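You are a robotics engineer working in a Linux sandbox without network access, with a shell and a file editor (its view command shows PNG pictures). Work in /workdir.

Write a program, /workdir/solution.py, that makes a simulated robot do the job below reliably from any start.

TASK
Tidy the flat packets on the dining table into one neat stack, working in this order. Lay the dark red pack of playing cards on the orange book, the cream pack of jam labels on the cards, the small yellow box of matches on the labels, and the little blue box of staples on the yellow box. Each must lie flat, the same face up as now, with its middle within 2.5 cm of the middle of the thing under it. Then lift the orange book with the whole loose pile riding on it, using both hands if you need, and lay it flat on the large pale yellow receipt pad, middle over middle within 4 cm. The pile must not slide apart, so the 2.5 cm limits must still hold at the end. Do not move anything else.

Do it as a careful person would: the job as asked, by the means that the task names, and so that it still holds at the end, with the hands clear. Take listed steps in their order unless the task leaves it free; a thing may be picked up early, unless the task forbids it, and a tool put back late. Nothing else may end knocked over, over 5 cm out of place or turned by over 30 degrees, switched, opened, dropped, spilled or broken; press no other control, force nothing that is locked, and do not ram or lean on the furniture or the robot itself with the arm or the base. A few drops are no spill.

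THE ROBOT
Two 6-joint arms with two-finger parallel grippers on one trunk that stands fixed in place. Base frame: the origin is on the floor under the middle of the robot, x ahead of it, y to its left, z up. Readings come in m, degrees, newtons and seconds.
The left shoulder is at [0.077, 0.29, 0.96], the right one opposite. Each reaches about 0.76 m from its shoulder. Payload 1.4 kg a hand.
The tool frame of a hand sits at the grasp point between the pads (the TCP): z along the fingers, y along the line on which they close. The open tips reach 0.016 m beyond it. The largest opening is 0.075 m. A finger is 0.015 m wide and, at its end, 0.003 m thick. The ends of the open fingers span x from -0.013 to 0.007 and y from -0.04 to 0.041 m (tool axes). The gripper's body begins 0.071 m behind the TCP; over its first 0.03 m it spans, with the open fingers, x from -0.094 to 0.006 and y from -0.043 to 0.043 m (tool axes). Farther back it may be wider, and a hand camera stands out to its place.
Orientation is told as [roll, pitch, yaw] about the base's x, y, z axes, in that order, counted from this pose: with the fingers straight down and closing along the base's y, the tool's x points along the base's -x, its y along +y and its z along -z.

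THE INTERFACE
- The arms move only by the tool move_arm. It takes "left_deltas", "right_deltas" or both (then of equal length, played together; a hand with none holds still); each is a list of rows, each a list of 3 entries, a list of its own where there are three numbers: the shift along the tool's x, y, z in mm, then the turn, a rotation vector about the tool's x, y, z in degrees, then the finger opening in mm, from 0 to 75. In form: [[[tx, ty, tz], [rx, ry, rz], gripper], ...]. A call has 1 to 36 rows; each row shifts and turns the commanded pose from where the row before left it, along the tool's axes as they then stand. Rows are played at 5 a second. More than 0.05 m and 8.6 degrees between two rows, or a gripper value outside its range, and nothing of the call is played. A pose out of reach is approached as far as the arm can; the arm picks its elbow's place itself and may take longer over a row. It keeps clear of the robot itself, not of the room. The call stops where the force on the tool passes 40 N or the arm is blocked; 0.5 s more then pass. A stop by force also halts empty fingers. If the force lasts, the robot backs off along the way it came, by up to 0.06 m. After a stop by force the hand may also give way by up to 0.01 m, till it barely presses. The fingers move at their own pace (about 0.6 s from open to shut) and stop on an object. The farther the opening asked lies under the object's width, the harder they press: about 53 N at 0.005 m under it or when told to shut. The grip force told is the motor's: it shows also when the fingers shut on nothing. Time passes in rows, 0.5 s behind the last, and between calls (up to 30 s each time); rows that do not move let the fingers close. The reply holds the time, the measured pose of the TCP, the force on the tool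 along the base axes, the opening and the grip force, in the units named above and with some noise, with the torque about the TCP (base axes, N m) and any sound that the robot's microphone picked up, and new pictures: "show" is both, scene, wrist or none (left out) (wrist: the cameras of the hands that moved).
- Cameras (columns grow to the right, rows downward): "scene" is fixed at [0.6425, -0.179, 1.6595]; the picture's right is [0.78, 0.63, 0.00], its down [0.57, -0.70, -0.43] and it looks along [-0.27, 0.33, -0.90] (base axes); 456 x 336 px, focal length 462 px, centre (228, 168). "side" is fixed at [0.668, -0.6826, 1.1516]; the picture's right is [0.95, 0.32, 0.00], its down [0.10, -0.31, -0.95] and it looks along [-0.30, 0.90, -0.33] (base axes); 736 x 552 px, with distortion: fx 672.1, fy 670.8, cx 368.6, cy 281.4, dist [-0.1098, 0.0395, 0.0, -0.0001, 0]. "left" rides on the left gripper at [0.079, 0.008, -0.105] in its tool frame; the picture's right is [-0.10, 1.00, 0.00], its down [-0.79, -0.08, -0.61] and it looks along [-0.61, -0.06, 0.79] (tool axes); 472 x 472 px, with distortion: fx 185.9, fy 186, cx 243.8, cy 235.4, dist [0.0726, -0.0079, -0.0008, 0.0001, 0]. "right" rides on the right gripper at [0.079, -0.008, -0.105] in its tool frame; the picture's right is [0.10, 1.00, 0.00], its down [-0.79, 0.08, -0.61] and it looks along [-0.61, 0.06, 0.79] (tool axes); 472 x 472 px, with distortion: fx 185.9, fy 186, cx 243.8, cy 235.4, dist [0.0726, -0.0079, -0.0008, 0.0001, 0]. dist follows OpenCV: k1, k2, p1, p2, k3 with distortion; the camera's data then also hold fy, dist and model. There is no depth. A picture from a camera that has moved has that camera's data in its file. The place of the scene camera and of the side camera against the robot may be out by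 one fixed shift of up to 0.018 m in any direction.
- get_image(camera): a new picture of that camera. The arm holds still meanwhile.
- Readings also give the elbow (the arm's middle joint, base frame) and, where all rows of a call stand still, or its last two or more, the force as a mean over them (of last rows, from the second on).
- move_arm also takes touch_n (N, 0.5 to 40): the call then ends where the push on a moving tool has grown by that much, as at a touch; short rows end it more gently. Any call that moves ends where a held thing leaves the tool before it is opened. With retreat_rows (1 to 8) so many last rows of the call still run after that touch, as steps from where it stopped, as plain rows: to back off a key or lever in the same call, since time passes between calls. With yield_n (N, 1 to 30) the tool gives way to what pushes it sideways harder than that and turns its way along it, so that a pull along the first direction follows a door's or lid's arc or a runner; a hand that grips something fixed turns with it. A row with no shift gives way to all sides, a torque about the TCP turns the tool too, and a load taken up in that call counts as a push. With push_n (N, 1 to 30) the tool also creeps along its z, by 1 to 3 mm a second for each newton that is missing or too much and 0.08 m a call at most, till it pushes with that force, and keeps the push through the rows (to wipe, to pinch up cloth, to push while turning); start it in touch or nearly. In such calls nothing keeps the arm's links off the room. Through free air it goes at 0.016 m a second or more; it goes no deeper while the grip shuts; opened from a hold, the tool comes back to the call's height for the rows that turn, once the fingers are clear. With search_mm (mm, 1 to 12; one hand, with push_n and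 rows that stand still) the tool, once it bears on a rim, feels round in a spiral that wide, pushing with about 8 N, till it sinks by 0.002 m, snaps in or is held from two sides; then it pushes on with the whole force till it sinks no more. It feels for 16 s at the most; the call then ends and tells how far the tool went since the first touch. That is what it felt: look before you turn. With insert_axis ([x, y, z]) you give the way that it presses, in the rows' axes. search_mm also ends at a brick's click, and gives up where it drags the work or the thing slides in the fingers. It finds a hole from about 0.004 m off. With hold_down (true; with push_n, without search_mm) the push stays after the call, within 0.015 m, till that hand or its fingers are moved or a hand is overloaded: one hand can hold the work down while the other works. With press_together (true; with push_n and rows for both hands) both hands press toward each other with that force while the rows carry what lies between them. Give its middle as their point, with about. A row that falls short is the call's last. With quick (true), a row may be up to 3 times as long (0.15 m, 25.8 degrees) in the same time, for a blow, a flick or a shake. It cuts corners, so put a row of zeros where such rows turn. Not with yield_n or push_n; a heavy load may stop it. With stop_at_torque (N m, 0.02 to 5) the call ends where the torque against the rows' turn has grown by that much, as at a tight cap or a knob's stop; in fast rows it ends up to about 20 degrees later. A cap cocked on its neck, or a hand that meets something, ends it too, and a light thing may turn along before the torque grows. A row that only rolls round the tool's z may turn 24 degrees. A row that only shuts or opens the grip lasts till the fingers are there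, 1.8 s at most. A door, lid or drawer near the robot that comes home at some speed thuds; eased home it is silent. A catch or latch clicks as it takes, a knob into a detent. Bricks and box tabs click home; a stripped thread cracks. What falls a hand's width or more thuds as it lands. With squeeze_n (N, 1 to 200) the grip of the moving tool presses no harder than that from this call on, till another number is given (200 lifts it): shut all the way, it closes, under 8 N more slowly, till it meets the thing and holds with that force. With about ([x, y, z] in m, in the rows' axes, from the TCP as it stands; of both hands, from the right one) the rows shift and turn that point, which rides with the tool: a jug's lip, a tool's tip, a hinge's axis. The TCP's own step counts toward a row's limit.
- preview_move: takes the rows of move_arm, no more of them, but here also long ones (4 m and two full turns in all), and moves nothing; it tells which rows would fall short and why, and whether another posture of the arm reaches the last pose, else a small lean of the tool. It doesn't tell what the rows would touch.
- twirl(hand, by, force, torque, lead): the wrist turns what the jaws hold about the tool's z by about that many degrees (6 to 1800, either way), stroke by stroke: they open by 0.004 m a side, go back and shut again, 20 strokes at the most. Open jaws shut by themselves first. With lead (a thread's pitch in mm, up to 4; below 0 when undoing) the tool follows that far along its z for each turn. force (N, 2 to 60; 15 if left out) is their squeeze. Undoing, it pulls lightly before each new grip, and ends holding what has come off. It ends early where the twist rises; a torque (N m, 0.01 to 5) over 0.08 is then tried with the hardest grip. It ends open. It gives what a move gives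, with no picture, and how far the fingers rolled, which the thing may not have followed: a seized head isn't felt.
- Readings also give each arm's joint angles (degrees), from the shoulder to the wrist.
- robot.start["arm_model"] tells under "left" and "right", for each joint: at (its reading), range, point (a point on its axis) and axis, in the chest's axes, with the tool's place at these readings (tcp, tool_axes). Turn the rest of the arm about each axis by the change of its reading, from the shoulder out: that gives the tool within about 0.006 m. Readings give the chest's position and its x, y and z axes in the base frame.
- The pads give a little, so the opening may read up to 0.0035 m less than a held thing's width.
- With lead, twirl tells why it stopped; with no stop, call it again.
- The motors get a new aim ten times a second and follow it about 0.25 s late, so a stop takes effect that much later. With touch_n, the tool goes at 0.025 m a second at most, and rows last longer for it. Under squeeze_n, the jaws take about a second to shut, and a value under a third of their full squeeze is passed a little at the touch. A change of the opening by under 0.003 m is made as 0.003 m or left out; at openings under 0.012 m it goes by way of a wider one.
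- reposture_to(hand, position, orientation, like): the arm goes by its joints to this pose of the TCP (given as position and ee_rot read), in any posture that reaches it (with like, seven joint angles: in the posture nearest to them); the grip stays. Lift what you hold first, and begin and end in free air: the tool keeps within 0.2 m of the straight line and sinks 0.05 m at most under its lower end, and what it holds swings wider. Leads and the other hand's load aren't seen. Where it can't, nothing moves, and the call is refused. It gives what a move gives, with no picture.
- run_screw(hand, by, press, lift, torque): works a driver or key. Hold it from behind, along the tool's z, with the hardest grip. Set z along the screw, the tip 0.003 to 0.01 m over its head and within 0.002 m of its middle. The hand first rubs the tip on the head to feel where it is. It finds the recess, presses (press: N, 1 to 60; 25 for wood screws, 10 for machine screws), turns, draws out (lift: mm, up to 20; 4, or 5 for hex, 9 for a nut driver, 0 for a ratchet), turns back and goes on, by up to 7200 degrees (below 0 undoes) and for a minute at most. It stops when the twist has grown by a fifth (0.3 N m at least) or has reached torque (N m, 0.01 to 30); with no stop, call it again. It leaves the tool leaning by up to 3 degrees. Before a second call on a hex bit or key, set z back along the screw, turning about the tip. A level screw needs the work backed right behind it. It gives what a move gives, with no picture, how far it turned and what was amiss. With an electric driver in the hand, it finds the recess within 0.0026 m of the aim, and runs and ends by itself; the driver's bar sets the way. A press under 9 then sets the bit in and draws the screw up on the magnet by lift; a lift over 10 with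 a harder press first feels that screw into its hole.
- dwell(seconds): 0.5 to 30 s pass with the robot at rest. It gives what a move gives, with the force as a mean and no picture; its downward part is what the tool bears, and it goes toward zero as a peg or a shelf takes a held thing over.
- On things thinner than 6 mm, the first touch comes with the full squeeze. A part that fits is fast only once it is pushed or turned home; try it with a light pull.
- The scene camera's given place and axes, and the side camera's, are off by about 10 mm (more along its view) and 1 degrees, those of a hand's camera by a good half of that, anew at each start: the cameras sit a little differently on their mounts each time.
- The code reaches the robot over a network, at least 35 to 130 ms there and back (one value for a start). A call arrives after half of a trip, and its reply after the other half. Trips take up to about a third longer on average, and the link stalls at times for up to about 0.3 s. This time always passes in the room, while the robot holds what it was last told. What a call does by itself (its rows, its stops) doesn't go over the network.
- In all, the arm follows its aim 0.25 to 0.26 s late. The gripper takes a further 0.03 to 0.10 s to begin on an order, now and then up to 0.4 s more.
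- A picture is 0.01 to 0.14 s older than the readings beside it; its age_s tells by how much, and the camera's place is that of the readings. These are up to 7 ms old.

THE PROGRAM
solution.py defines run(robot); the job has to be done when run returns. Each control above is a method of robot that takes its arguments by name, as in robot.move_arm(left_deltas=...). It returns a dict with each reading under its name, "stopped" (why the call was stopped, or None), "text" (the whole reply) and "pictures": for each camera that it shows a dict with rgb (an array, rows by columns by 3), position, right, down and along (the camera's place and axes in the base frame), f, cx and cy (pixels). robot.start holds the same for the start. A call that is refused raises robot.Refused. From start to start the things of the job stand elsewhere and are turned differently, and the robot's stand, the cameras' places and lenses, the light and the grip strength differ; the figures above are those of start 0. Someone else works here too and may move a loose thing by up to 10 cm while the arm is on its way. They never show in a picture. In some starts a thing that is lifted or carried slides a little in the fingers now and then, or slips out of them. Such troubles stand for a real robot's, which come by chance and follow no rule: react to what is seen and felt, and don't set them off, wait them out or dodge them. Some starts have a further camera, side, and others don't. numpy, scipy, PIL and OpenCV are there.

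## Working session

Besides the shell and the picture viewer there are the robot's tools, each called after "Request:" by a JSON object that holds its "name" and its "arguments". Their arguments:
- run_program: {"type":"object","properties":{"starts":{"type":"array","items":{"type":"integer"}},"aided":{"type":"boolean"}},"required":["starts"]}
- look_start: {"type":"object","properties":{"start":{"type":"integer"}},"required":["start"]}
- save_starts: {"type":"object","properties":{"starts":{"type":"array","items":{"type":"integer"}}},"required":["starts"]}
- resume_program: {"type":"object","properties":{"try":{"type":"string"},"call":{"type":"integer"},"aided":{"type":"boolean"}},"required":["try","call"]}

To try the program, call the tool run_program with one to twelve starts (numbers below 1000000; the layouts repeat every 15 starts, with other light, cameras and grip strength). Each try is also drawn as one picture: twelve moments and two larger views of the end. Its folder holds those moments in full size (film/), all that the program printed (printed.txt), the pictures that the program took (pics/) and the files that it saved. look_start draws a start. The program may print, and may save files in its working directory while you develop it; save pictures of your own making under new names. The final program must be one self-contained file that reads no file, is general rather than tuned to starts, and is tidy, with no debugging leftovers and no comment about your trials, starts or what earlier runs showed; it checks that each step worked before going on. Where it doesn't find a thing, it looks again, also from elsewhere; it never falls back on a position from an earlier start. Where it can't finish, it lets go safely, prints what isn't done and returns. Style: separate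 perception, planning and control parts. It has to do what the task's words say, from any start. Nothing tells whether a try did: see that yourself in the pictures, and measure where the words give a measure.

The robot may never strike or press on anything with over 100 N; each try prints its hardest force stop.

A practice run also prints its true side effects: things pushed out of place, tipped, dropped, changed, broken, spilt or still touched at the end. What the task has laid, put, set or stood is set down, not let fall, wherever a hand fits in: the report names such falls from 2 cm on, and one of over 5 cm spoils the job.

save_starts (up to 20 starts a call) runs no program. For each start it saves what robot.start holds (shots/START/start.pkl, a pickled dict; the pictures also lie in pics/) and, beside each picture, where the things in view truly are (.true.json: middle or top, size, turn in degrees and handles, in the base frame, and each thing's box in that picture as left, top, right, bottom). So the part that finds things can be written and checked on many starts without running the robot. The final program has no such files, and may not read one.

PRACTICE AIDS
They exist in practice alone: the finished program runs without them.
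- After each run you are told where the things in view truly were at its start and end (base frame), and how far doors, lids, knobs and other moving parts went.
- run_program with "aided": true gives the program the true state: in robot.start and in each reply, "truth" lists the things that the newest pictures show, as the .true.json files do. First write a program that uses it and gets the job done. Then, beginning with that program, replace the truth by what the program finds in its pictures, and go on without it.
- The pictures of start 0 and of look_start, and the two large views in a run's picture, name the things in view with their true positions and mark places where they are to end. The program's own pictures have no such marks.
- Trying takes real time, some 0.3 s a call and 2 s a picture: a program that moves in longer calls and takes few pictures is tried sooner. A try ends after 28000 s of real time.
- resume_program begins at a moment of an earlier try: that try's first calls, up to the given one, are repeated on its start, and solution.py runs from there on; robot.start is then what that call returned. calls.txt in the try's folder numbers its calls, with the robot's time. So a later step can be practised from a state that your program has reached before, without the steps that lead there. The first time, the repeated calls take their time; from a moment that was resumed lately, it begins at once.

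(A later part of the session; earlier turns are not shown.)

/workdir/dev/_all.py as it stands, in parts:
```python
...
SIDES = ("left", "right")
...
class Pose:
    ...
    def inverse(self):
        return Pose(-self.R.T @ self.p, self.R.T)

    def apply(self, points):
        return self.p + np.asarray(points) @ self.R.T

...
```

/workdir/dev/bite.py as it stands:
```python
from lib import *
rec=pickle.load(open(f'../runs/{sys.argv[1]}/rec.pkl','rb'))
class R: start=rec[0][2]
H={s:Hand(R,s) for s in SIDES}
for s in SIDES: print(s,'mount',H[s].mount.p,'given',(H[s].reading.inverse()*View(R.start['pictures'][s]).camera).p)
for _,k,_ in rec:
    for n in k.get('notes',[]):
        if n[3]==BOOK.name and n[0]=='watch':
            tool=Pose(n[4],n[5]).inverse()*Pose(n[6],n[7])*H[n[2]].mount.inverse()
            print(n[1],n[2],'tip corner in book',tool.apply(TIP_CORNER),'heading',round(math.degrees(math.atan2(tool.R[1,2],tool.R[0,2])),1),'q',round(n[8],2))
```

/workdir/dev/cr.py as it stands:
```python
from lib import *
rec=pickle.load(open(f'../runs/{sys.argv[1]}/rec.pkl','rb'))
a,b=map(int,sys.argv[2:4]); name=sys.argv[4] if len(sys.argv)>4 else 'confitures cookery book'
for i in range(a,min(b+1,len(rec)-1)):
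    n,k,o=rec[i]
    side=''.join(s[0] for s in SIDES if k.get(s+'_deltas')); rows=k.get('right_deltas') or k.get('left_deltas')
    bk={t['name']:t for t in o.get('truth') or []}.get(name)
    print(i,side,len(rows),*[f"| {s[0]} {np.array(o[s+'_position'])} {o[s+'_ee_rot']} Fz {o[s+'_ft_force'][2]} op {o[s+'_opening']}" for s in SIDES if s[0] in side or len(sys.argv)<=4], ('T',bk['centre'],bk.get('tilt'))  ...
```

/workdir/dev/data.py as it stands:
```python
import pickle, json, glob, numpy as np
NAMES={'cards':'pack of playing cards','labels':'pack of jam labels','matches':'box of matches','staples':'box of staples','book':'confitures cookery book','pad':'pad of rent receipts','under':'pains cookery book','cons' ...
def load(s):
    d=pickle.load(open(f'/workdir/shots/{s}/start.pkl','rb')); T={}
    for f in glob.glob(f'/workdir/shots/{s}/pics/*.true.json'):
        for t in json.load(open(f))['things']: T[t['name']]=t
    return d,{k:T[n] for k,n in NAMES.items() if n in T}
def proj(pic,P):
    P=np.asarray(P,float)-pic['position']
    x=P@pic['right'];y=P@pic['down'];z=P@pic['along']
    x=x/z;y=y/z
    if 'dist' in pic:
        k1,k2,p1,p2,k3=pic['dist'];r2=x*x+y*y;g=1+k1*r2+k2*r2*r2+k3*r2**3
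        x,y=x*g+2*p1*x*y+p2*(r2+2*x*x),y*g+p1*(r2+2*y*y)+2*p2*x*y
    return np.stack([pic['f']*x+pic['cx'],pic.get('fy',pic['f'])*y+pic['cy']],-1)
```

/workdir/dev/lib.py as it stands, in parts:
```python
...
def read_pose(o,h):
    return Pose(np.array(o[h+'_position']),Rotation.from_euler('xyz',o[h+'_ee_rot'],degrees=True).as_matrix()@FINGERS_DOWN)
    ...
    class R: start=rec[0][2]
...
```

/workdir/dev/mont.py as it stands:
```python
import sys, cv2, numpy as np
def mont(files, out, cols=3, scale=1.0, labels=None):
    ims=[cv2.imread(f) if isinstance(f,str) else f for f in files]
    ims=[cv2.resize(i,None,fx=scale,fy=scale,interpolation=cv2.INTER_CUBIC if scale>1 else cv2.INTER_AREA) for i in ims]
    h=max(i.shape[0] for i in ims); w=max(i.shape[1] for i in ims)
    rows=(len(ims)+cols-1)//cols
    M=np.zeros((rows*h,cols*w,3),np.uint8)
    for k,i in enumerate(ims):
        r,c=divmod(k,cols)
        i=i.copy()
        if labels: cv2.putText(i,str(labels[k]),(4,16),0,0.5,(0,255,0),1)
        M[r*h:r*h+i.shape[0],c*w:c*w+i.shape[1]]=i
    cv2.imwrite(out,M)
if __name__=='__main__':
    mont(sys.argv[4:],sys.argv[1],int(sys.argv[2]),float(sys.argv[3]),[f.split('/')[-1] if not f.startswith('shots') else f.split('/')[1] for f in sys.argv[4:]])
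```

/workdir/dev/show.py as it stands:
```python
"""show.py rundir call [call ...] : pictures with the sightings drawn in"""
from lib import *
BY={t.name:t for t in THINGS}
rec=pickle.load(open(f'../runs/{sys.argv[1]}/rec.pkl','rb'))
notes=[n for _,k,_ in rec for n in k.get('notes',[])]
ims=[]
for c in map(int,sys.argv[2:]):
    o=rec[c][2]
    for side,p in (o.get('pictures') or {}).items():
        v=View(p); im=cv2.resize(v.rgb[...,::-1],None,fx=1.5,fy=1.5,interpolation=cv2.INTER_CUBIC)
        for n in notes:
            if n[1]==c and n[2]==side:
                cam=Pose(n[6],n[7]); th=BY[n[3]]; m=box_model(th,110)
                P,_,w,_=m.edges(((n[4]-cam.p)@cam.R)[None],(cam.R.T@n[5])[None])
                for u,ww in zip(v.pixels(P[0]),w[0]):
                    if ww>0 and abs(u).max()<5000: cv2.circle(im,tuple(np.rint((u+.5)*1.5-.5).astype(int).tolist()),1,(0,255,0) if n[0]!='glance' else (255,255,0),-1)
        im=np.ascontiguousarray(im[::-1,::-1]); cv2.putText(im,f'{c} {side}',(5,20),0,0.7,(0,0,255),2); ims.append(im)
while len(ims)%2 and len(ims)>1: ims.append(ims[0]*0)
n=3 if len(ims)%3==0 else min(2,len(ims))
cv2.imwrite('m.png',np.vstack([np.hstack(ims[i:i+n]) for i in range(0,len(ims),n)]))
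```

```bash
cd /workdir/dev; OMP_NUM_THREADS=1 python3 cr.py 011_start3 393 424 | cut -c1-230; OMP_NUM_THREADS=1 python3 cr.py 011_start3 488 516 | cut -c1-230; OMP_NUM_THREADS=1 python3 bite.py 011_start3; OMP_NUM_THREADS=1 python3 show.py 011_start3 394 395 486 487
```

```text
393 lr 7 | l [0.577 0.187 0.881] [-89.7, -1.4, 19.5] Fz -0.9 op 0.0359 | r [0.55  0.066 0.904] [92.3, -3.6, -13.6] Fz -5.1 op 0.0359 ('T', [0.623, 0.126, 0.891], 91) 
394 l 1 | l [0.577 0.187 0.881] [-89.7, -1.4, 19.5] Fz -1.2 op 0.0359 | r [0.55  0.066 0.904] [92.3, -3.6, -13.6] Fz -2.4 op 0.0359 ('T', [0.623, 0.126, 0.891], 91) pic
395 r 1 | l [0.577 0.187 0.881] [-89.7, -1.4, 19.5] Fz -2.2 op 0.0359 | r [0.55  0.066 0.904] [92.3, -3.6, -13.6] Fz -2.4 op 0.0359 ('T', [0.623, 0.126, 0.891], 91) pic
396 lr 6 | l [0.575 0.187 0.856] [-89.7, -1.2, 19.4] Fz -0.2 op 0.0359 | r [0.548 0.066 0.879] [92.1, -3.4, -13.7] Fz 0.0 op 0.0359 ('T', [0.622, 0.127, 0.866], 91) 
397 lr 1 | l [0.575 0.187 0.855] [-90.0, -2.2, 19.3] Fz 1.1 op 0.0359 | r [0.548 0.067 0.877] [92.5, -4.3, -13.9] Fz 3.9 op 0.0359 ('T', [0.622, 0.127, 0.866], 92) 
398 lr 1 | l [0.575 0.187 0.854] [-89.9, -2.8, 19.2] Fz -0.9 op 0.0359 | r [0.547 0.067 0.876] [92.9, -4.7, -14.0] Fz 1.2 op 0.0359 ('T', [0.621, 0.127, 0.866], 92) 
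399 lr 5 | l [0.576 0.188 0.853] [-90.3, -5.1, 19.2] Fz 6.1 op 0.0359 | r [0.548 0.067 0.873] [94.2, -6.9, -14.1] Fz 5.1 op 0.0359 ('T', [0.622, 0.127, 0.868], 95) 
400 lr 5 | l [0.577 0.188 0.854] [-90.4, -5.0, 19.1] Fz 2.5 op 0.0359 | r [0.548 0.067 0.874] [94.1, -6.9, -14.2] Fz -1.6 op 0.0359 ('T', [0.622, 0.127, 0.868], 95) 
401 l 1 | l [0.577 0.187 0.854] [-90.4, -5.0, 19.0] Fz -0.1 op 0.043 | r [0.548 0.067 0.873] [94.1, -6.9, -14.2] Fz -1.4 op 0.0359 ('T', [0.622, 0.127, 0.868], 95) 
402 l 1 | l [0.577 0.187 0.854] [-90.4, -5.0, 19.0] Fz 0.1 op 0.043 | r [0.548 0.067 0.873] [94.1, -6.9, -14.2] Fz -1.1 op 0.0359 ('T', [0.622, 0.127, 0.868], 95) 
403 l 2 | l [0.576 0.201 0.854] [-90.5, -5.8, 19.7] Fz -0.8 op 0.043 | r [0.548 0.067 0.874] [94.1, -6.8, -14.2] Fz -0.7 op 0.0359 ('T', [0.622, 0.127, 0.868], 95) 
404 l 2 | l [0.569 0.207 0.851] [-90.3, -4.8, 19.1] Fz 2.4 op 0.043 | r [0.548 0.067 0.873] [94.1, -7.0, -14.2] Fz -1.0 op 0.0359 ('T', [0.622, 0.127, 0.867], 95) 
405 l 2 | l [0.566 0.221 0.852] [-90.3, -4.7, 19.1] Fz -0.9 op 0.043 | r [0.548 0.067 0.873] [94.1, -6.9, -14.2] Fz -1.8 op 0.0359 ('T', [0.622, 0.127, 0.867], 95) 
406 l 2 | l [0.561 0.229 0.848] [-90.1, -3.7, 19.7] Fz -1.1 op 0.043 | r [0.548 0.067 0.873] [94.1, -6.8, -14.1] Fz -1.6 op 0.0359 ('T', [0.622, 0.127, 0.867], 95) 
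407 l 2 | l [0.56  0.241 0.859] [-91.0, -4.7, 21.1] Fz 0.1 op 0.043 | r [0.548 0.067 0.873] [94.1, -6.8, -14.1] Fz -1.0 op 0.0359 ('T', [0.622, 0.127, 0.867], 95) 
408 l 1 | l [0.56  0.241 0.86 ] [-91.1, -5.2, 21.1] Fz 2.6 op 0.043 | r [0.548 0.067 0.874] [94.1, -6.8, -14.1] Fz -1.4 op 0.0359 ('T', [0.622, 0.127, 0.867], 95) 
409 l 1 | l [0.56  0.241 0.857] [-91.1, -5.3, 21.1] Fz 2.7 op 0.043 | r [0.548 0.067 0.874] [94.1, -6.8, -14.1] Fz -1.5 op 0.0359 ('T', [0.622, 0.127, 0.867], 95) 
410 r 1 | l [0.56  0.241 0.857] [-91.1, -5.4, 21.1] Fz 3.6 op 0.043 | r [0.547 0.067 0.877] [94.7, -8.0, -13.6] Fz -0.4 op 0.0428 ('T', [0.624, 0.129, 0.86], 87) 
411 r 1 | l [0.56  0.242 0.857] [-91.1, -5.4, 21.1] Fz 3.1 op 0.043 | r [0.547 0.067 0.877] [94.7, -8.0, -13.6] Fz -0.3 op 0.0428 ('T', [0.623, 0.129, 0.86], 87) 
412 r 2 | l [0.56  0.242 0.857] [-91.1, -5.4, 21.1] Fz 3.2 op 0.043 | r [0.541 0.059 0.865] [93.4, -6.0, -13.9] Fz -1.1 op 0.043 ('T', [0.617, 0.124, 0.853], 90) 
413 r 3 | l [0.56  0.241 0.856] [-91.1, -5.4, 21.1] Fz 3.0 op 0.043 | r [0.539 0.049 0.868] [93.2, -6.3, -13.2] Fz -5.9 op 0.043 ('T', [0.616, 0.123, 0.853], 90) 
414 r 3 | l [0.56  0.241 0.856] [-91.1, -5.4, 21.1] Fz 2.5 op 0.043 | r [0.539 0.035 0.868] [93.2, -6.2, -13.4] Fz -6.2 op 0.043 ('T', [0.616, 0.118, 0.853], 90) 
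415 r 2 | l [0.56  0.241 0.856] [-91.1, -5.4, 21.1] Fz 2.8 op 0.043 | r [0.536 0.023 0.868] [93.3, -6.7, -14.0] Fz -7.9 op 0.0432 ('T', [0.613, 0.108, 0.853], 90) 
416 r 2 | l [0.56  0.241 0.856] [-91.1, -5.4, 21.1] Fz 2.4 op 0.043 | r [0.535 0.013 0.873] [93.6, -7.3, -13.8] Fz -11.0 op 0.0432 ('T', [0.609, 0.1, 0.856], 90) 
417 r 2 | l [0.56  0.241 0.856] [-91.1, -5.4, 21.1] Fz 1.9 op 0.043 | r [0.532 0.004 0.876] [93.8, -7.5, -13.5] Fz -12.0 op 0.0432 ('T', [0.605, 0.094, 0.858], 90) 
418 r 8 | l [0.56  0.242 0.856] [-91.1, -5.4, 21.0] Fz 1.9 op 0.043 | r [ 0.53  -0.002  0.966] [97.2, -12.7, -13.7] Fz -1.8 op 0.043 ('T', [0.601, 0.1, 0.853], 90) 
419 r 4 | l [0.56  0.242 0.856] [-91.1, -5.4, 21.0] Fz 1.9 op 0.043 | r [ 0.529 -0.003  0.953] [95.9, -10.9, -13.5] Fz 2.4 op 0.043 ('T', [0.601, 0.1, 0.853], 90) 
420 l 8 | l [0.558 0.244 0.905] [-91.1, -5.0, 21.5] Fz -3.4 op 0.043 | r [ 0.529 -0.003  0.953] [95.9, -10.9, -13.5] Fz 1.9 op 0.043 ('T', [0.601, 0.1, 0.853], 90) 
421 l 2 | l [0.559 0.245 0.914] [-91.2, -5.1, 21.5] Fz -2.8 op 0.043 | r [ 0.529 -0.003  0.953] [95.9, -10.8, -13.5] Fz 1.7 op 0.043 ('T', [0.601, 0.1, 0.853], 90) 
422 r 36 | l [0.559 0.246 0.915] [-91.1, -5.1, 21.6] Fz -2.5 op 0.043 | r [ 0.444 -0.442  0.96 ] [20.4, -30.9, -33.2] Fz -1.3 op 0.043 ('T', [0.601, 0.1, 0.853], 90) 
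423 r 10 | l [0.559 0.246 0.915] [-91.1, -5.0, 21.6] Fz -1.9 op 0.043 | r [ 0.273 -0.479  0.982] [0.2, -13.9, -20.1] Fz -0.9 op 0.043 ('T', [0.601, 0.1, 0.853], 90) 
424 l 1 | l [0.559 0.245 0.914] [-91.2, -5.1, 21.5] Fz -0.3 op 0.075 | r [ 0.273 -0.479  0.982] [0.2, -13.9, -20.1] Fz 1.7 op 0.043 ('T', [0.601, 0.1, 0.853], 90) 
488 lr 7 | l [0.57  0.205 0.86 ] [-89.3, -3.4, 25.6] Fz 3.7 op 0.0359 | r [0.555 0.092 0.881] [94.0, -4.6, -14.9] Fz 1.9 op 0.0359 ('T', [0.621, 0.144, 0.872], 93) 
489 lr 2 | l [0.57  0.204 0.859] [-89.9, -4.3, 25.3] Fz 0.9 op 0.0359 | r [0.554 0.092 0.88 ] [94.4, -5.5, -15.4] Fz 1.3 op 0.0359 ('T', [0.621, 0.144, 0.872], 94) 
490 lr 3 | l [0.57  0.203 0.859] [-89.9, -4.1, 25.1] Fz 2.3 op 0.0359 | r [0.554 0.092 0.88 ] [94.4, -5.2, -15.5] Fz 1.0 op 0.0359 ('T', [0.621, 0.143, 0.872], 94) 
491 lr 5 | l [0.572 0.203 0.858] [-90.8, -6.3, 24.5] Fz 10.2 op 0.0359 | r [0.553 0.093 0.877] [96.0, -7.4, -15.7] Fz 10.3 op 0.0359 ('T', [0.621, 0.143, 0.874], 96) 
492 lr 11 | l [0.573 0.206 0.859] [-91.0, -6.6, 24.6] Fz 1.9 op 0.0359 | r [0.554 0.091 0.879] [96.1, -8.0, -15.8] Fz 3.9 op 0.0359 ('T', [0.621, 0.143, 0.874], 96) 
493 lr 1 | l [0.574 0.206 0.859] [-91.0, -6.4, 24.6] Fz 5.6 op 0.0359 | r [0.554 0.092 0.88 ] [96.0, -8.0, -15.8] Fz 0.8 op 0.0359 ('T', [0.622, 0.143, 0.874], 96) 
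494 l 1 | l [0.574 0.205 0.859] [-91.0, -6.5, 24.5] Fz 0.2 op 0.043 | r [0.554 0.092 0.88 ] [96.0, -7.8, -15.8] Fz 0.6 op 0.0359 ('T', [0.622, 0.143, 0.874], 96) 
495 l 1 | l [0.574 0.205 0.859] [-91.0, -6.5, 24.5] Fz -0.5 op 0.043 | r [0.554 0.092 0.88 ] [96.0, -7.7, -15.7] Fz 0.2 op 0.0359 ('T', [0.622, 0.143, 0.874], 96) 
496 l 2 | l [0.572 0.218 0.86 ] [-91.1, -7.2, 24.7] Fz 1.7 op 0.043 | r [0.554 0.092 0.88 ] [96.0, -7.7, -15.7] Fz 0.2 op 0.0359 ('T', [0.622, 0.143, 0.874], 96) 
497 l 2 | l [0.564 0.226 0.857] [-91.1, -6.6, 24.7] Fz -3.7 op 0.043 | r [0.554 0.092 0.88 ] [96.0, -7.6, -15.7] Fz -0.3 op 0.0359 ('T', [0.622, 0.143, 0.874], 96) 
498 l 2 | l [0.559 0.237 0.856] [-91.0, -6.0, 24.8] Fz -1.8 op 0.043 | r [0.554 0.092 0.88 ] [96.0, -7.6, -15.7] Fz 0.8 op 0.0359 ('T', [0.622, 0.143, 0.874], 96) 
499 l 2 | l [0.554 0.248 0.856] [-90.9, -5.6, 24.8] Fz -3.0 op 0.043 | r [0.554 0.092 0.88 ] [96.0, -7.6, -15.7] Fz -0.2 op 0.0359 ('T', [0.622, 0.143, 0.874], 96) 
500 l 2 | l [0.549 0.258 0.859] [-90.9, -5.5, 24.9] Fz -2.1 op 0.043 | r [0.554 0.092 0.88 ] [96.0, -7.6, -15.7] Fz 1.0 op 0.0359 ('T', [0.622, 0.143, 0.874], 96) 
501 r 1 | l [0.549 0.258 0.859] [-90.9, -5.5, 24.9] Fz -3.0 op 0.043 | r [0.553 0.091 0.883] [96.6, -8.7, -15.8] Fz 0.0 op 0.0439 ('T', [0.626, 0.144, 0.864], 88) 
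502 r 1 | l [0.549 0.258 0.859] [-90.9, -5.5, 24.9] Fz -3.0 op 0.043 | r [0.553 0.091 0.883] [96.5, -8.7, -15.8] Fz -0.3 op 0.0439 ('T', [0.626, 0.144, 0.864], 88) 
503 r 2 | l [0.549 0.258 0.859] [-90.9, -5.5, 24.9] Fz -3.2 op 0.043 | r [0.551 0.087 0.883] [96.7, -8.8, -16.1] Fz -2.4 op 0.0437 ('T', [0.623, 0.14, 0.864], 86) 
504 r 3 | l [0.549 0.259 0.859] [-90.9, -5.5, 24.9] Fz -2.8 op 0.043 | r [0.543 0.073 0.883] [96.7, -8.6, -15.6] Fz -2.0 op 0.0437 ('T', [0.616, 0.127, 0.864], 86) 
505 r 2 | l [0.549 0.259 0.859] [-90.9, -5.5, 24.9] Fz -2.8 op 0.043 | r [0.54  0.058 0.882] [96.6, -8.6, -14.6] Fz -2.3 op 0.0437 ('T', [0.611, 0.114, 0.864], 86) 
506 r 2 | l [0.549 0.259 0.859] [-90.9, -5.5, 24.9] Fz -3.0 op 0.043 | r [0.539 0.047 0.881] [96.1, -8.9, -14.6] Fz -4.3 op 0.0432 ('T', [0.61, 0.102, 0.864], 85) 
507 r 2 | l [0.549 0.258 0.859] [-90.9, -5.5, 24.9] Fz -0.4 op 0.043 | r [0.537 0.035 0.879] [96.2, -9.3, -15.1] Fz 1.1 op 0.043 ('T', [0.608, 0.089, 0.864], 86) 
508 r 6 | l [0.549 0.258 0.859] [-90.9, -5.5, 24.9] Fz -0.5 op 0.043 | r [ 0.532 -0.008  0.86 ] [89.8, -2.7, -10.3] Fz -3.8 op 0.043 ('T', [0.597, 0.046, 0.853], 90) 
509 r 5 | l [0.549 0.258 0.859] [-90.9, -5.5, 24.9] Fz -0.5 op 0.043 | r [ 0.529 -0.008  0.874] [88.0, 0.2, -10.8] Fz -10.2 op 0.0432 ('T', [0.597, 0.048, 0.857], 87) 
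510 r 8 | l [0.549 0.258 0.859] [-90.9, -5.5, 24.9] Fz -1.1 op 0.043 | r [ 0.53  -0.006  0.923] [88.1, -0.3, -10.6] Fz -2.6 op 0.0437 ('T', [0.603, 0.051, 0.884], 74) 
511 r 2 | l [0.549 0.258 0.859] [-90.9, -5.5, 24.9] Fz -0.2 op 0.043 | r [ 0.528 -0.008  0.927] [88.4, 0.3, -10.1] Fz -10.7 op 0.0442 ('T', [0.602, 0.051, 0.886], 73) 
512 l 4 | l [0.549 0.259 0.884] [-90.9, -5.4, 25.0] Fz -3.5 op 0.043 | r [ 0.528 -0.007  0.927] [88.4, 0.3, -10.1] Fz -8.3 op 0.0442 ('T', [0.602, 0.051, 0.886], 73) 
513 l 5 | l [0.549 0.263 0.92 ] [-90.9, -6.1, 24.7] Fz -1.5 op 0.043 | r [ 0.528 -0.007  0.927] [88.4, 0.3, -10.1] Fz -8.1 op 0.0442 ('T', [0.602, 0.051, 0.886], 73) 
514 r 36 | l [0.549 0.263 0.92 ] [-90.9, -6.0, 24.7] Fz -0.6 op 0.043 | r [ 0.592 -0.247  0.987] [68.3, -25.6, -42.8] Fz 0.5 op 0.0423 ('T', [0.657, -0.2, 0.793], 85) 
515 l 36 | l [0.439 0.449 0.926] [-22.8, -24.0, 37.1] Fz 0.7 op 0.043 | r [ 0.592 -0.247  0.987] [68.3, -25.6, -42.8] Fz -0.2 op 0.0423 ('T', [0.657, -0.2, 0.793], 85) 
516 l 11 | l [0.274 0.457 0.969] [0.4, -5.7, 16.3] Fz -0.6 op 0.043 | r [ 0.592 -0.247  0.987] [68.3, -25.6, -42.8] Fz 0.4 op 0.0423 ('T', [0.657, -0.2, 0.793], 85) 
left mount [ 0.075  0.004 -0.101] given [ 0.079  0.008 -0.105]
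right mount [ 0.081 -0.01  -0.104] given [ 0.078 -0.008 -0.105]
372 left tip corner in book [-0.045  0.107  0.074] heading -71.7 q 1.39
376 left tip corner in book [-0.059  0.106  0.028] heading -71.5 q 1.43
378 left tip corner in book [-0.064  0.107 -0.   ] heading -72.8 q 1.7
380 left tip corner in book [-0.068  0.09   0.002] heading -70.3 q 1.59
386 left tip corner in book [-0.065  0.049  0.   ] heading -71.9 q 1.64
387 right tip corner in book [-0.059 -0.045  0.001] heading 75.4 q 1.47
394 left tip corner in book [-0.066  0.048 -0.   ] heading -70.5 q 1.7
395 right tip corner in book [-0.063 -0.042  0.001] heading 75.5 q 1.45
467 left tip corner in book [-0.041  0.102  0.026] heading -67.8 q 1.63
470 left tip corner in book [-0.049  0.101  0.01 ] heading -65.8 q 1.72
472 left tip corner in book [-0.059  0.1    0.001] heading -65.5 q 1.69
476 left tip corner in book [-0.065  0.091 -0.003] heading -65.0 q 1.75
482 left tip corner in book [-0.067  0.05   0.   ] heading -64.8 q 1.69
483 right tip corner in book [-0.058 -0.037 -0.001] heading 74.3 q 1.44
486 left tip corner in book [-0.067  0.05   0.   ] heading -64.9 q 1.72
487 right tip corner in book [-0.06  -0.037 -0.001] heading 74.1 q 1.32
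```

View /workdir/dev/m.png

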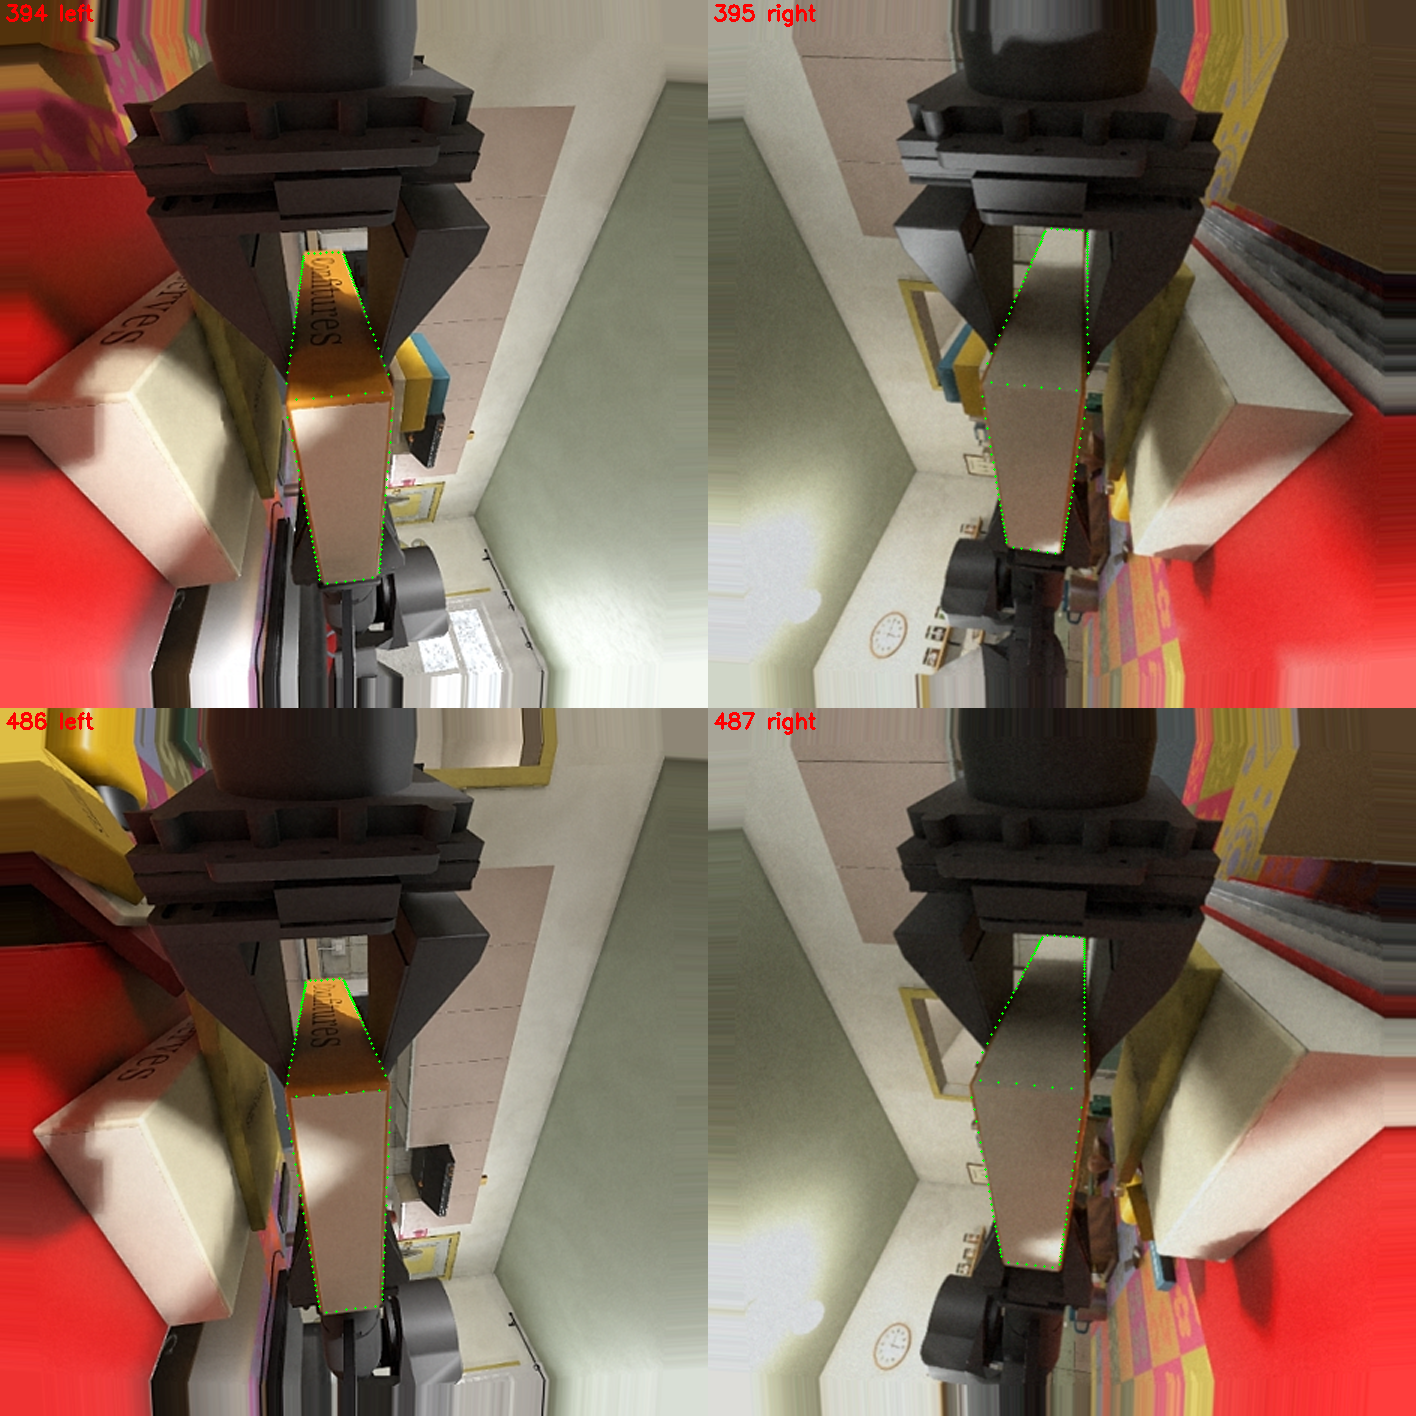

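```bash
cd /workdir/dev; cat > fj.py <<'E'
from lib import *
import glob
D=[]
for f in glob.glob('../runs/0[01][018]*_start*/rec.pkl'):
    rec=pickle.load(open(f,'rb'))
    for n,k,o in rec[1:-1]:
        for s in SIDES:
            if k.get(s+'_deltas') and o[s+'_position'][2]>0.87 and abs(o[s+'_opening']-0.036)>0.001:
                J=o[s+'_joint angles']; D.append((J[3],J[5],np.linalg.norm(o[s+'_ft_force']),'force' in (o['stopped'] or '')))
D=np.array(D)
for a in range(15,120,5):
    m=(D[:,0]>=a)&(D[:,0]<a+5)
    if m.any(): print(a,m.sum(),np.percentile(D[m,2],[50,90,100]).round(1),D[m,3].sum())
print('J5')
for a in range(0,130,10):
    m=(D[:,1]>=a)&(D[:,1]<a+10)&(D[:,0]>45)
    if m.any(): print(a,m.sum(),np.percentile(D[m,2],[50,90,100]).round(1),D[m,3].sum())
st=rec[0][2]; print(st['arm_model']['right'])
E
OMP_NUM_THREADS=1 python3 fj.py; cat pl1.py
```

```text
15 25 [ 4.5  8.3 10.1] 0.0
20 52 [ 4.3  9.3 30.3] 1.0
25 55 [ 6.3 11.9 17.1] 4.0
30 53 [ 6.6 12.7 15.7] 0.0
35 65 [ 7.5 12.8 15.6] 0.0
40 66 [ 7.  13.2 17.1] 0.0
45 86 [ 7.2 12.6 15.2] 0.0
50 100 [ 7.1 12.8 15.3] 0.0
55 54 [ 4.9  9.2 15.8] 0.0
60 27 [3.8 7.9 9.5] 0.0
65 95 [ 5.8 10.  10.9] 0.0
70 38 [ 5.4  9.2 11.1] 0.0
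75 46 [ 5.7  7.6 11.6] 0.0
80 48 [ 5.7 10.  13.1] 0.0
85 126 [ 4.2  8.  13.9] 0.0
90 80 [ 4.9  7.8 13.8] 0.0
95 84 [3.4 5.9 8.5] 0.0
100 411 [2.5 5.4 8.3] 0.0
105 70 [2.6 5.3 7.6] 0.0
110 91 [3.  5.3 7.9] 0.0
115 7 [2.1 3.8 3.8] 0.0
J5
0 13 [3.2 6.2 8.8] 0.0
10 9 [4.4 7.9 7.9] 0.0
20 39 [ 5.1 12.6 13.9] 0.0
30 41 [ 3.3 10.3 15.8] 0.0
40 14 [4.1 6.3 7.8] 0.0
50 17 [ 7.6 10.4 12.9] 0.0
60 15 [2.9 6.5 9.1] 0.0
70 15 [2.7 6.1 7.9] 0.0
80 581 [ 2.8  6.6 15.1] 0.0
90 322 [ 5.1  9.5 15.2] 0.0
100 285 [ 4.   7.9 14.1] 0.0
110 14 [ 5.3 12.5 14. ] 0.0
{'at': [32.29, 17.63, 0.0, 87.03, 74.89, 89.56, 32.27], 'range': [[-148.0, 173.0], [-88.0, 118.0], [0.0, 0.0], [2.0, 175.0], [-88.0, 88.0], [2.0, 178.0], [-118.0, 118.0]], 'point': [[0.06, -0.3, -0.0409], [0.0769, -0.2893, 0.0], [0.0769, -0.2893, 0.0], [0.1445, -0.2466, 0.2516], [0.3577, -0.1119, 0.2476], [0.3916, -0.0905, 0.1739], [0.3583, -0.1112, 0.1383]], 'axis': [[0.0, 0.0, 1.0], [-0.5342, 0.8454, 0.0], [0.0, 0.0, 0.0], [-0.5342, 0.8454, 0.0], [-0.5342, 0.8454, 0.0], [-0.8454, -0.5341, -0.0078], [0.0025, 0.0106, -0.9999]], 'slides': [False, False, False, False, False, False, False], 'tcp': [0.3146, -0.1098, 0.0072], 'tool_axes': [[-1.0, -0.0003, -0.0025], [-0.0003, 0.9999, 0.0106], [0.0025, 0.0106, -0.9999]]}
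from lib import *
from multiprocessing import Pool
def desc(g,pose):
    t=pose*g.tool; z=t.R[:,2]; y=t.R[:,1]
    return f"{g.side[0]} w{g.width*1000:.0f} lean{math.degrees(math.acos(min(1,-z[2]))):.0f} h{math.degrees(math.atan2(-y[0],y[1])):.0f}"
def one(s):
    d,_=load(s); P=layout(s); sc=Scene(); sc.poses={KINDS[k]:p for k,p in P.items()}
    c=np.vstack([sc.corners(t) for t in sc.poses])[:,:2]; sc.table=(c.min(0),c.max(0))
    pl=Planner(sc,{side:Chain(d,side) for side in SIDES}); out=[f"layout {s}"]
    for base,th in zip(PILE,PACKETS):
        line=f"  {th.name[-7:]:8s}"; t0=time.time()
        for k in range(3):
            try:
                g=pl.choose_grasp(th,base); src=sc.poses[th]; t=src*g.tool
                m=pl.plays(g,t.p[None],t.R[None],sc.bottom(th)); hb=pl.gaps(t.p[None],t.R[None],HAND_BALLS,[th]).min()
                line+=f" [{desc(g,src)} c{pl.cost_here(g):.1f} m{m[1][0]*1000:.1f} b{hb*1000:.0f}]"
                del sc.poses[th]; pose,b=pl.choose_place(g,base,src.p); sc.poses[th]=pose
                line+=f" -> {'base' if b else pose.p[:2]} h{desc(g,pose).split('h')[-1]} c{pl.cost_here(g):.1f}"
                if b: break
            except Setback as e: line+=' FAIL '+str(e); sc.poses[th]=lying([*sc.poses[base].p[:2],sc.top(base)+th.half[2]],0); break
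        out.append(line+f" {time.time()-t0:.0f}s")
    g=pl.book_grasp(); pp=pl.book_place(g); out.append(f"  book heading {math.degrees(math.atan2(g.tool.R[1,2],g.tool.R[0,2])):.0f} offset {pp.p-sc.poses[PAD].p}")
    ch=pl.arms['right']; pk=parking('right'); q,m,a=ch.solve(pk.p[None],pk.R[None]); goal=sc.poses[BOOK]*g.tool; goal=goal.shifted(0.05*UP-0.042*goal.R[:,2])
    legs=pl.route('right',q[0],goal,0.052); out.append(f"  park {np.degrees(q[0]).round()} legs {[len(l) for l in legs]} miss {legs[-1][-1].p-goal.p} {math.degrees(goal.angle_to(legs[-1][-1])):.1f} zs {np.array([p.p[2] for l in legs for p in l])[::4]}")
    return '\n'.join(out)
if __name__=='__main__':
    for o in Pool(2).imap(one,[int(a) for a in sys.argv[1:]] or range(15)): print(o,flush=True)
```

```bash
cd /workdir/dev; cat > held.py <<'E'
from lib import *
for r in sys.argv[1:]:
    rec=pickle.load(open(f'../runs/{r}/rec.pkl','rb')); print('==',r)
    prev=None
    for i,(n,k,o) in enumerate(rec[1:-1],1):
        for s in SIDES:
            rows=k.get(s+'_deltas')
            if not rows: continue
            if rows[-1][2]==0 and (o[s+'_opening']>0.01 or o['stopped']):
                tool=read_pose(o,s)
                c=[t for t in o.get('truth') or [] if any(w in t['name'] for w in ('pack','box'))]
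                c=min(c,key=lambda t:np.linalg.norm(tool.p-t['centre']),default=None)
                if c is None or (abs(o[s+'_opening']-0.0359)<0.0005 and abs(tool.R[2,2])<0.3): continue
                rel=tool.inverse().apply(c['centre'])
                if prev is None or prev[0]!=c['name'] or np.linalg.norm(rel-prev[1])>0.0035 or o['stopped']:
                    print(i,o['time_s'],s[0],c['name'][-7:],'rows',len(rows),'tool',tool.p,'rel',(1000*rel).round(1),'tilt',c['tilt'],'c',c['centre'],'op',o[s+'_opening'],o[s+'_grip_force'],(o['stopped'] or '')[:50], 'SOUND' if 'thud' in o['text'] else '')
                prev=(c['name'],rel)
E
OMP_NUM_THREADS=1 python3 held.py 011_start3 011_start5 011_start22 011_start16 | cut -c1-220
```

```text
== 011_start3
34 96.6 l g cards rows 1 tool [0.372 0.274 0.766] rel [-3.9 -5.   8. ] tilt 0 c [0.377, 0.278, 0.758] op 0.0598 13.8  
36 99.2 l g cards rows 6 tool [0.367 0.275 0.8  ] rel [-3.1 -4.9 13. ] tilt 3 c [0.371, 0.278, 0.787] op 0.0598 13.5  
38 103.4 l g cards rows 4 tool [0.388 0.216 0.849] rel [-2.7 -4.6 17.1] tilt 5 c [0.392, 0.217, 0.832] op 0.0598 13.7  
76 156.6 r g cards rows 1 tool [0.385 0.223 0.78 ] rel [19.5 -8.3 12.7] tilt 0 c [0.391, 0.214, 0.758] op 0.0598 14.3  
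82 166.7 r g cards rows 13 tool [ 0.557 -0.079  0.898] rel [10.9 -4.7 19.2] tilt 1 c [0.56, -0.083, 0.876] op 0.0598 14.4  
116 203.9 r  labels rows 1 tool [ 0.49  -0.244  0.772] rel [ 8.8 -0.5 15.6] tilt 0 c [0.49, -0.245, 0.754] op 0.0589 11.0  
120 213.1 r  labels rows 20 tool [ 0.563 -0.081  0.923] rel [ 7.3 -7.  18.4] tilt 0 c [0.565, -0.087, 0.903] op 0.0589 10.9  
158 255.6 r matches rows 1 tool [0.4   0.098 0.778] rel [15.9 -3.5 12.4] tilt 0 c [0.404, 0.09, 0.76] op 0.049 10.4  
161 261.1 r matches rows 8 tool [0.403 0.1   0.864] rel [56.3  0.5 87.9] tilt 0 c [0.405, 0.092, 0.76] op 0.0322 0.0 stopped in row 8 (right hand): the held thing left 
203 358.7 r matches rows 1 tool [0.399 0.101 0.775] rel [16.2 -4.2  8.3] tilt 0 c [0.404, 0.091, 0.76] op 0.049 12.8  
207 368.5 r matches rows 22 tool [ 0.565 -0.083  0.934] rel [ 6.1 -3.8 13.4] tilt 1 c [0.566, -0.086, 0.919] op 0.049 12.5  
244 411.0 r staples rows 1 tool [ 0.408 -0.01   0.77 ] rel [-5.4 -2.2 14.9] tilt 0 c [0.412, -0.02, 0.758] op 0.0347 12.0  
249 423.6 r staples rows 28 tool [ 0.561 -0.092  0.922] rel [17.6 -8.  15.8] tilt 5 c [0.551, -0.1, 0.901] op 0.0347 12.4  
251 425.9 r staples rows 3 tool [ 0.585 -0.081  0.925] rel [-5.  -1.7  5.9] tilt 5 c [0.592, -0.082, 0.922] op 0.0347 12.3  
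253 428.1 r staples rows 3 tool [ 0.576 -0.084  0.921] rel [ 6.2 -6.2 15.2] tilt 2 c [0.578, -0.089, 0.904] op 0.0347 12.1  
310 543.5 r staples rows 6 tool [ 0.572 -0.086  0.987] rel [14.3 -7.8 20.4] tilt 0 c [0.571, -0.093, 0.962] op 0.0347 9.9  
311 545.7 r staples rows 8 tool [ 0.553 -0.08   0.944] rel [ 8.5 -6.8 19.8] tilt 1 c [0.556, -0.086, 0.922] op 0.0345 10.3  
313 548.4 r staples rows 5 tool [ 0.567 -0.08   0.927] rel [ 8.6 -3.6 17.7] tilt 3 c [0.57, -0.083, 0.907] op 0.0345 9.6  
== 011_start5
36 95.3 l g cards rows 1 tool [0.413 0.26  0.767] rel [ 6.1 -1.9  6.6] tilt 0 c [0.411, 0.261, 0.758] op 0.0598 15.8  
41 109.1 l g cards rows 36 tool [ 0.562 -0.005  0.888] rel [-27.7  -6.6 -26.4] tilt 2 c [0.568, -0.019, 0.924] op 0.0598 15.9  
42 110.1 l g cards rows 2 tool [ 0.565 -0.029  0.892] rel [ -2.1  -7.8 -12.7] tilt 1 c [0.557, -0.036, 0.903] op 0.0598 15.9  
43 111.0 l g cards rows 2 tool [ 0.57  -0.033  0.892] rel [29.8 -3.6  1.9] tilt 2 c [0.547, -0.028, 0.873] op 0.0598 15.0  
44 111.8 l g cards rows 1 tool [ 0.568 -0.032  0.89 ] rel [12.5 -4.8 -4.6] tilt 1 c [0.554, -0.032, 0.886] op 0.0598 16.3  
45 113.8 l g cards rows 6 tool [ 0.571 -0.033  0.838] rel [ -4.5  -7.1 -15.8] tilt 0 c [0.564, -0.04, 0.853] op 0.0598 15.4  
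46 115.0 l g cards rows 3 tool [ 0.591 -0.046  0.875] rel [23.  -6.1  1.5] tilt 2 c [0.574, -0.047, 0.859] op 0.0598 16.0  
47 116.3 l g cards rows 4 tool [ 0.59  -0.045  0.879] rel [57.4 -0.   8.7] tilt 0 c [0.555, -0.033, 0.834] op 0.0598 16.4  
48 117.7 l g cards rows 4 tool [ 0.573 -0.032  0.836] rel [ 8.4 -9.2 -4.3] tilt 0 c [0.561, -0.038, 0.834] op 0.0598 15.8  
102 227.0 r  labels rows 1 tool [ 0.395 -0.147  0.764] rel [ 1.6 -0.8 11.2] tilt 0 c [0.396, -0.142, 0.754] op 0.0589 11.2  
105 232.2 r  labels rows 8 tool [ 0.395 -0.147  0.828] rel [37.2  0.5 63.8] tilt 0 c [0.391, -0.142, 0.754] op 0.0298 0.1 stopped in row 5 (right hand): the held thing left 
141 318.5 r  labels rows 1 tool [ 0.39  -0.146  0.764] rel [ 1.7 -0.4 11.2] tilt 0 c [0.39, -0.141, 0.754] op 0.0589 10.9  
183 370.5 r matches rows 1 tool [0.397 0.109 0.771] rel [ 4.6  1.  10.7] tilt 0 c [0.398, 0.111, 0.76] op 0.0487 13.3  
223 420.9 r staples rows 1 tool [0.382 0.015 0.767] rel [2.8 1.6 8.6] tilt 0 c [0.382, 0.018, 0.758] op 0.0347 14.2  
== 011_start22
36 98.3 l g cards rows 1 tool [0.353 0.344 0.768] rel [-1.1 -3.3 12.4] tilt 0 c [0.356, 0.352, 0.758] op 0.0596 15.1  
40 110.5 l g cards rows 34 tool [ 0.565 -0.034  0.897] rel [ 8.5 -0.4 19.5] tilt 2 c [0.569, -0.034, 0.876] op 0.0594 12.1  
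77 157.2 r  labels rows 1 tool [ 0.444 -0.171  0.774] rel [ 3.2 -6.1 20.8] tilt 0 c [0.452, -0.175, 0.754] op 0.0588 9.9  
81 168.5 r  labels rows 30 tool [ 0.556 -0.031  0.918] rel [  9.1 -10.3  26.4] tilt 4 c [0.559, -0.04, 0.89] op 0.0588 10.4  
83 171.7 r  labels rows 5 tool [ 0.562 -0.032  0.877] rel [ 9.5 -5.  30.7] tilt 0 c [0.569, -0.037, 0.846] op 0.0458 0.0 stopped in row 5 (right hand): the held thing left 
188 491.2 r  labels rows 1 tool [ 0.566 -0.035  0.861] rel [ 5.6 -4.  14.1] tilt 0 c [0.569, -0.038, 0.846] op 0.0596 13.4  
191 496.0 r  labels rows 7 tool [ 0.568 -0.032  0.972] rel [ 28.2 -19.9  27.3] tilt 2 c [0.557, -0.045, 0.931] op 0.0596 13.3  
192 497.2 r  labels rows 3 tool [ 0.562 -0.035  0.932] rel [ 6.3 -7.5 13.9] tilt 2 c [0.562, -0.042, 0.917] op 0.0596 14.0  
193 502.2 r  labels rows 20 tool [ 0.559 -0.196  0.881] rel [ 8.4  0.9 17.9] tilt 2 c [0.562, -0.192, 0.862] op 0.0596 13.5  
== 011_start16
38 99.8 l g cards rows 1 tool [0.357 0.29  0.771] rel [ 2.1  3.1 15.1] tilt 0 c [0.361, 0.282, 0.758] op 0.0597 15.3  
43 113.6 l g cards rows 36 tool [ 0.564 -0.058  0.906] rel [15.7 11.5 18.6] tilt 5 c [0.57, -0.048, 0.882] op 0.0597 14.5  
46 117.0 l g cards rows 3 tool [ 0.562 -0.098  0.875] rel [13.  13.9 18.3] tilt 1 c [0.571, -0.088, 0.852] op 0.0597 14.8  
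47 117.8 l g cards rows 1 tool [ 0.56  -0.099  0.873] rel [16.7 13.7 20.5] tilt 1 c [0.567, -0.088, 0.846] op 0.0597 14.6  
79 159.7 r  labels rows 1 tool [ 0.442 -0.188  0.775] rel [ 7.7 -6.5 19.4] tilt 0 c [0.446, -0.194, 0.754] op 0.0587 11.0  
85 173.4 r  labels rows 32 tool [ 0.585 -0.078  0.936] rel [ 47.4 -53.   53.7] tilt 12 c [0.553, -0.108, 0.859] op 0.0587 10.5  
86 174.4 r  labels rows 3 tool [ 0.579 -0.081  0.902] rel [ 24.2 -31.5  35.8] tilt 6 c [0.562, -0.103, 0.856] op 0.0587 10.8 stopped in row 3 (right hand): the force on the to 
87 181.3 r  labels rows 30 tool [ 0.559 -0.245  0.89 ] rel [ 8.   2.  20.1] tilt 5 c [0.56, -0.243, 0.868] op 0.0587 11.0  
141 287.6 r  labels rows 31 tool [ 0.57  -0.083  0.902] rel [ 19.6 -26.2  27.8] tilt 4 c [0.554, -0.101, 0.867] op 0.0591 10.0 stopped in row 31 (right hand): the force on the t 
142 288.6 r  labels rows 1 tool [ 0.565 -0.085  0.898] rel [ 12.7 -20.2  22.2] tilt 3 c [0.554, -0.101, 0.872] op 0.0591 10.0  
143 296.2 r  labels rows 35 tool [ 0.548 -0.246  0.913] rel [ 8.8  3.7 19.8] tilt 1 c [0.547, -0.244, 0.891] op 0.0591 10.4  
199 405.2 r  labels rows 36 tool [ 0.574 -0.083  0.915] rel [ 18.  -27.2  29.8] tilt 2 c [0.56, -0.102, 0.878] op 0.0587 11.4 stopped in row 36 (right hand): the force on the t 
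200 410.0 r  labels rows 20 tool [ 0.543 -0.242  0.88 ] rel [10.7 -1.1 21.2] tilt 1 c [0.544, -0.243, 0.856] op 0.0587 10.5  
257 513.9 r  labels rows 19 tool [ 0.559 -0.079  0.93 ] rel [  6.4 -15.8  21.5] tilt 1 c [0.556, -0.093, 0.907] op 0.0587 13.2  
```

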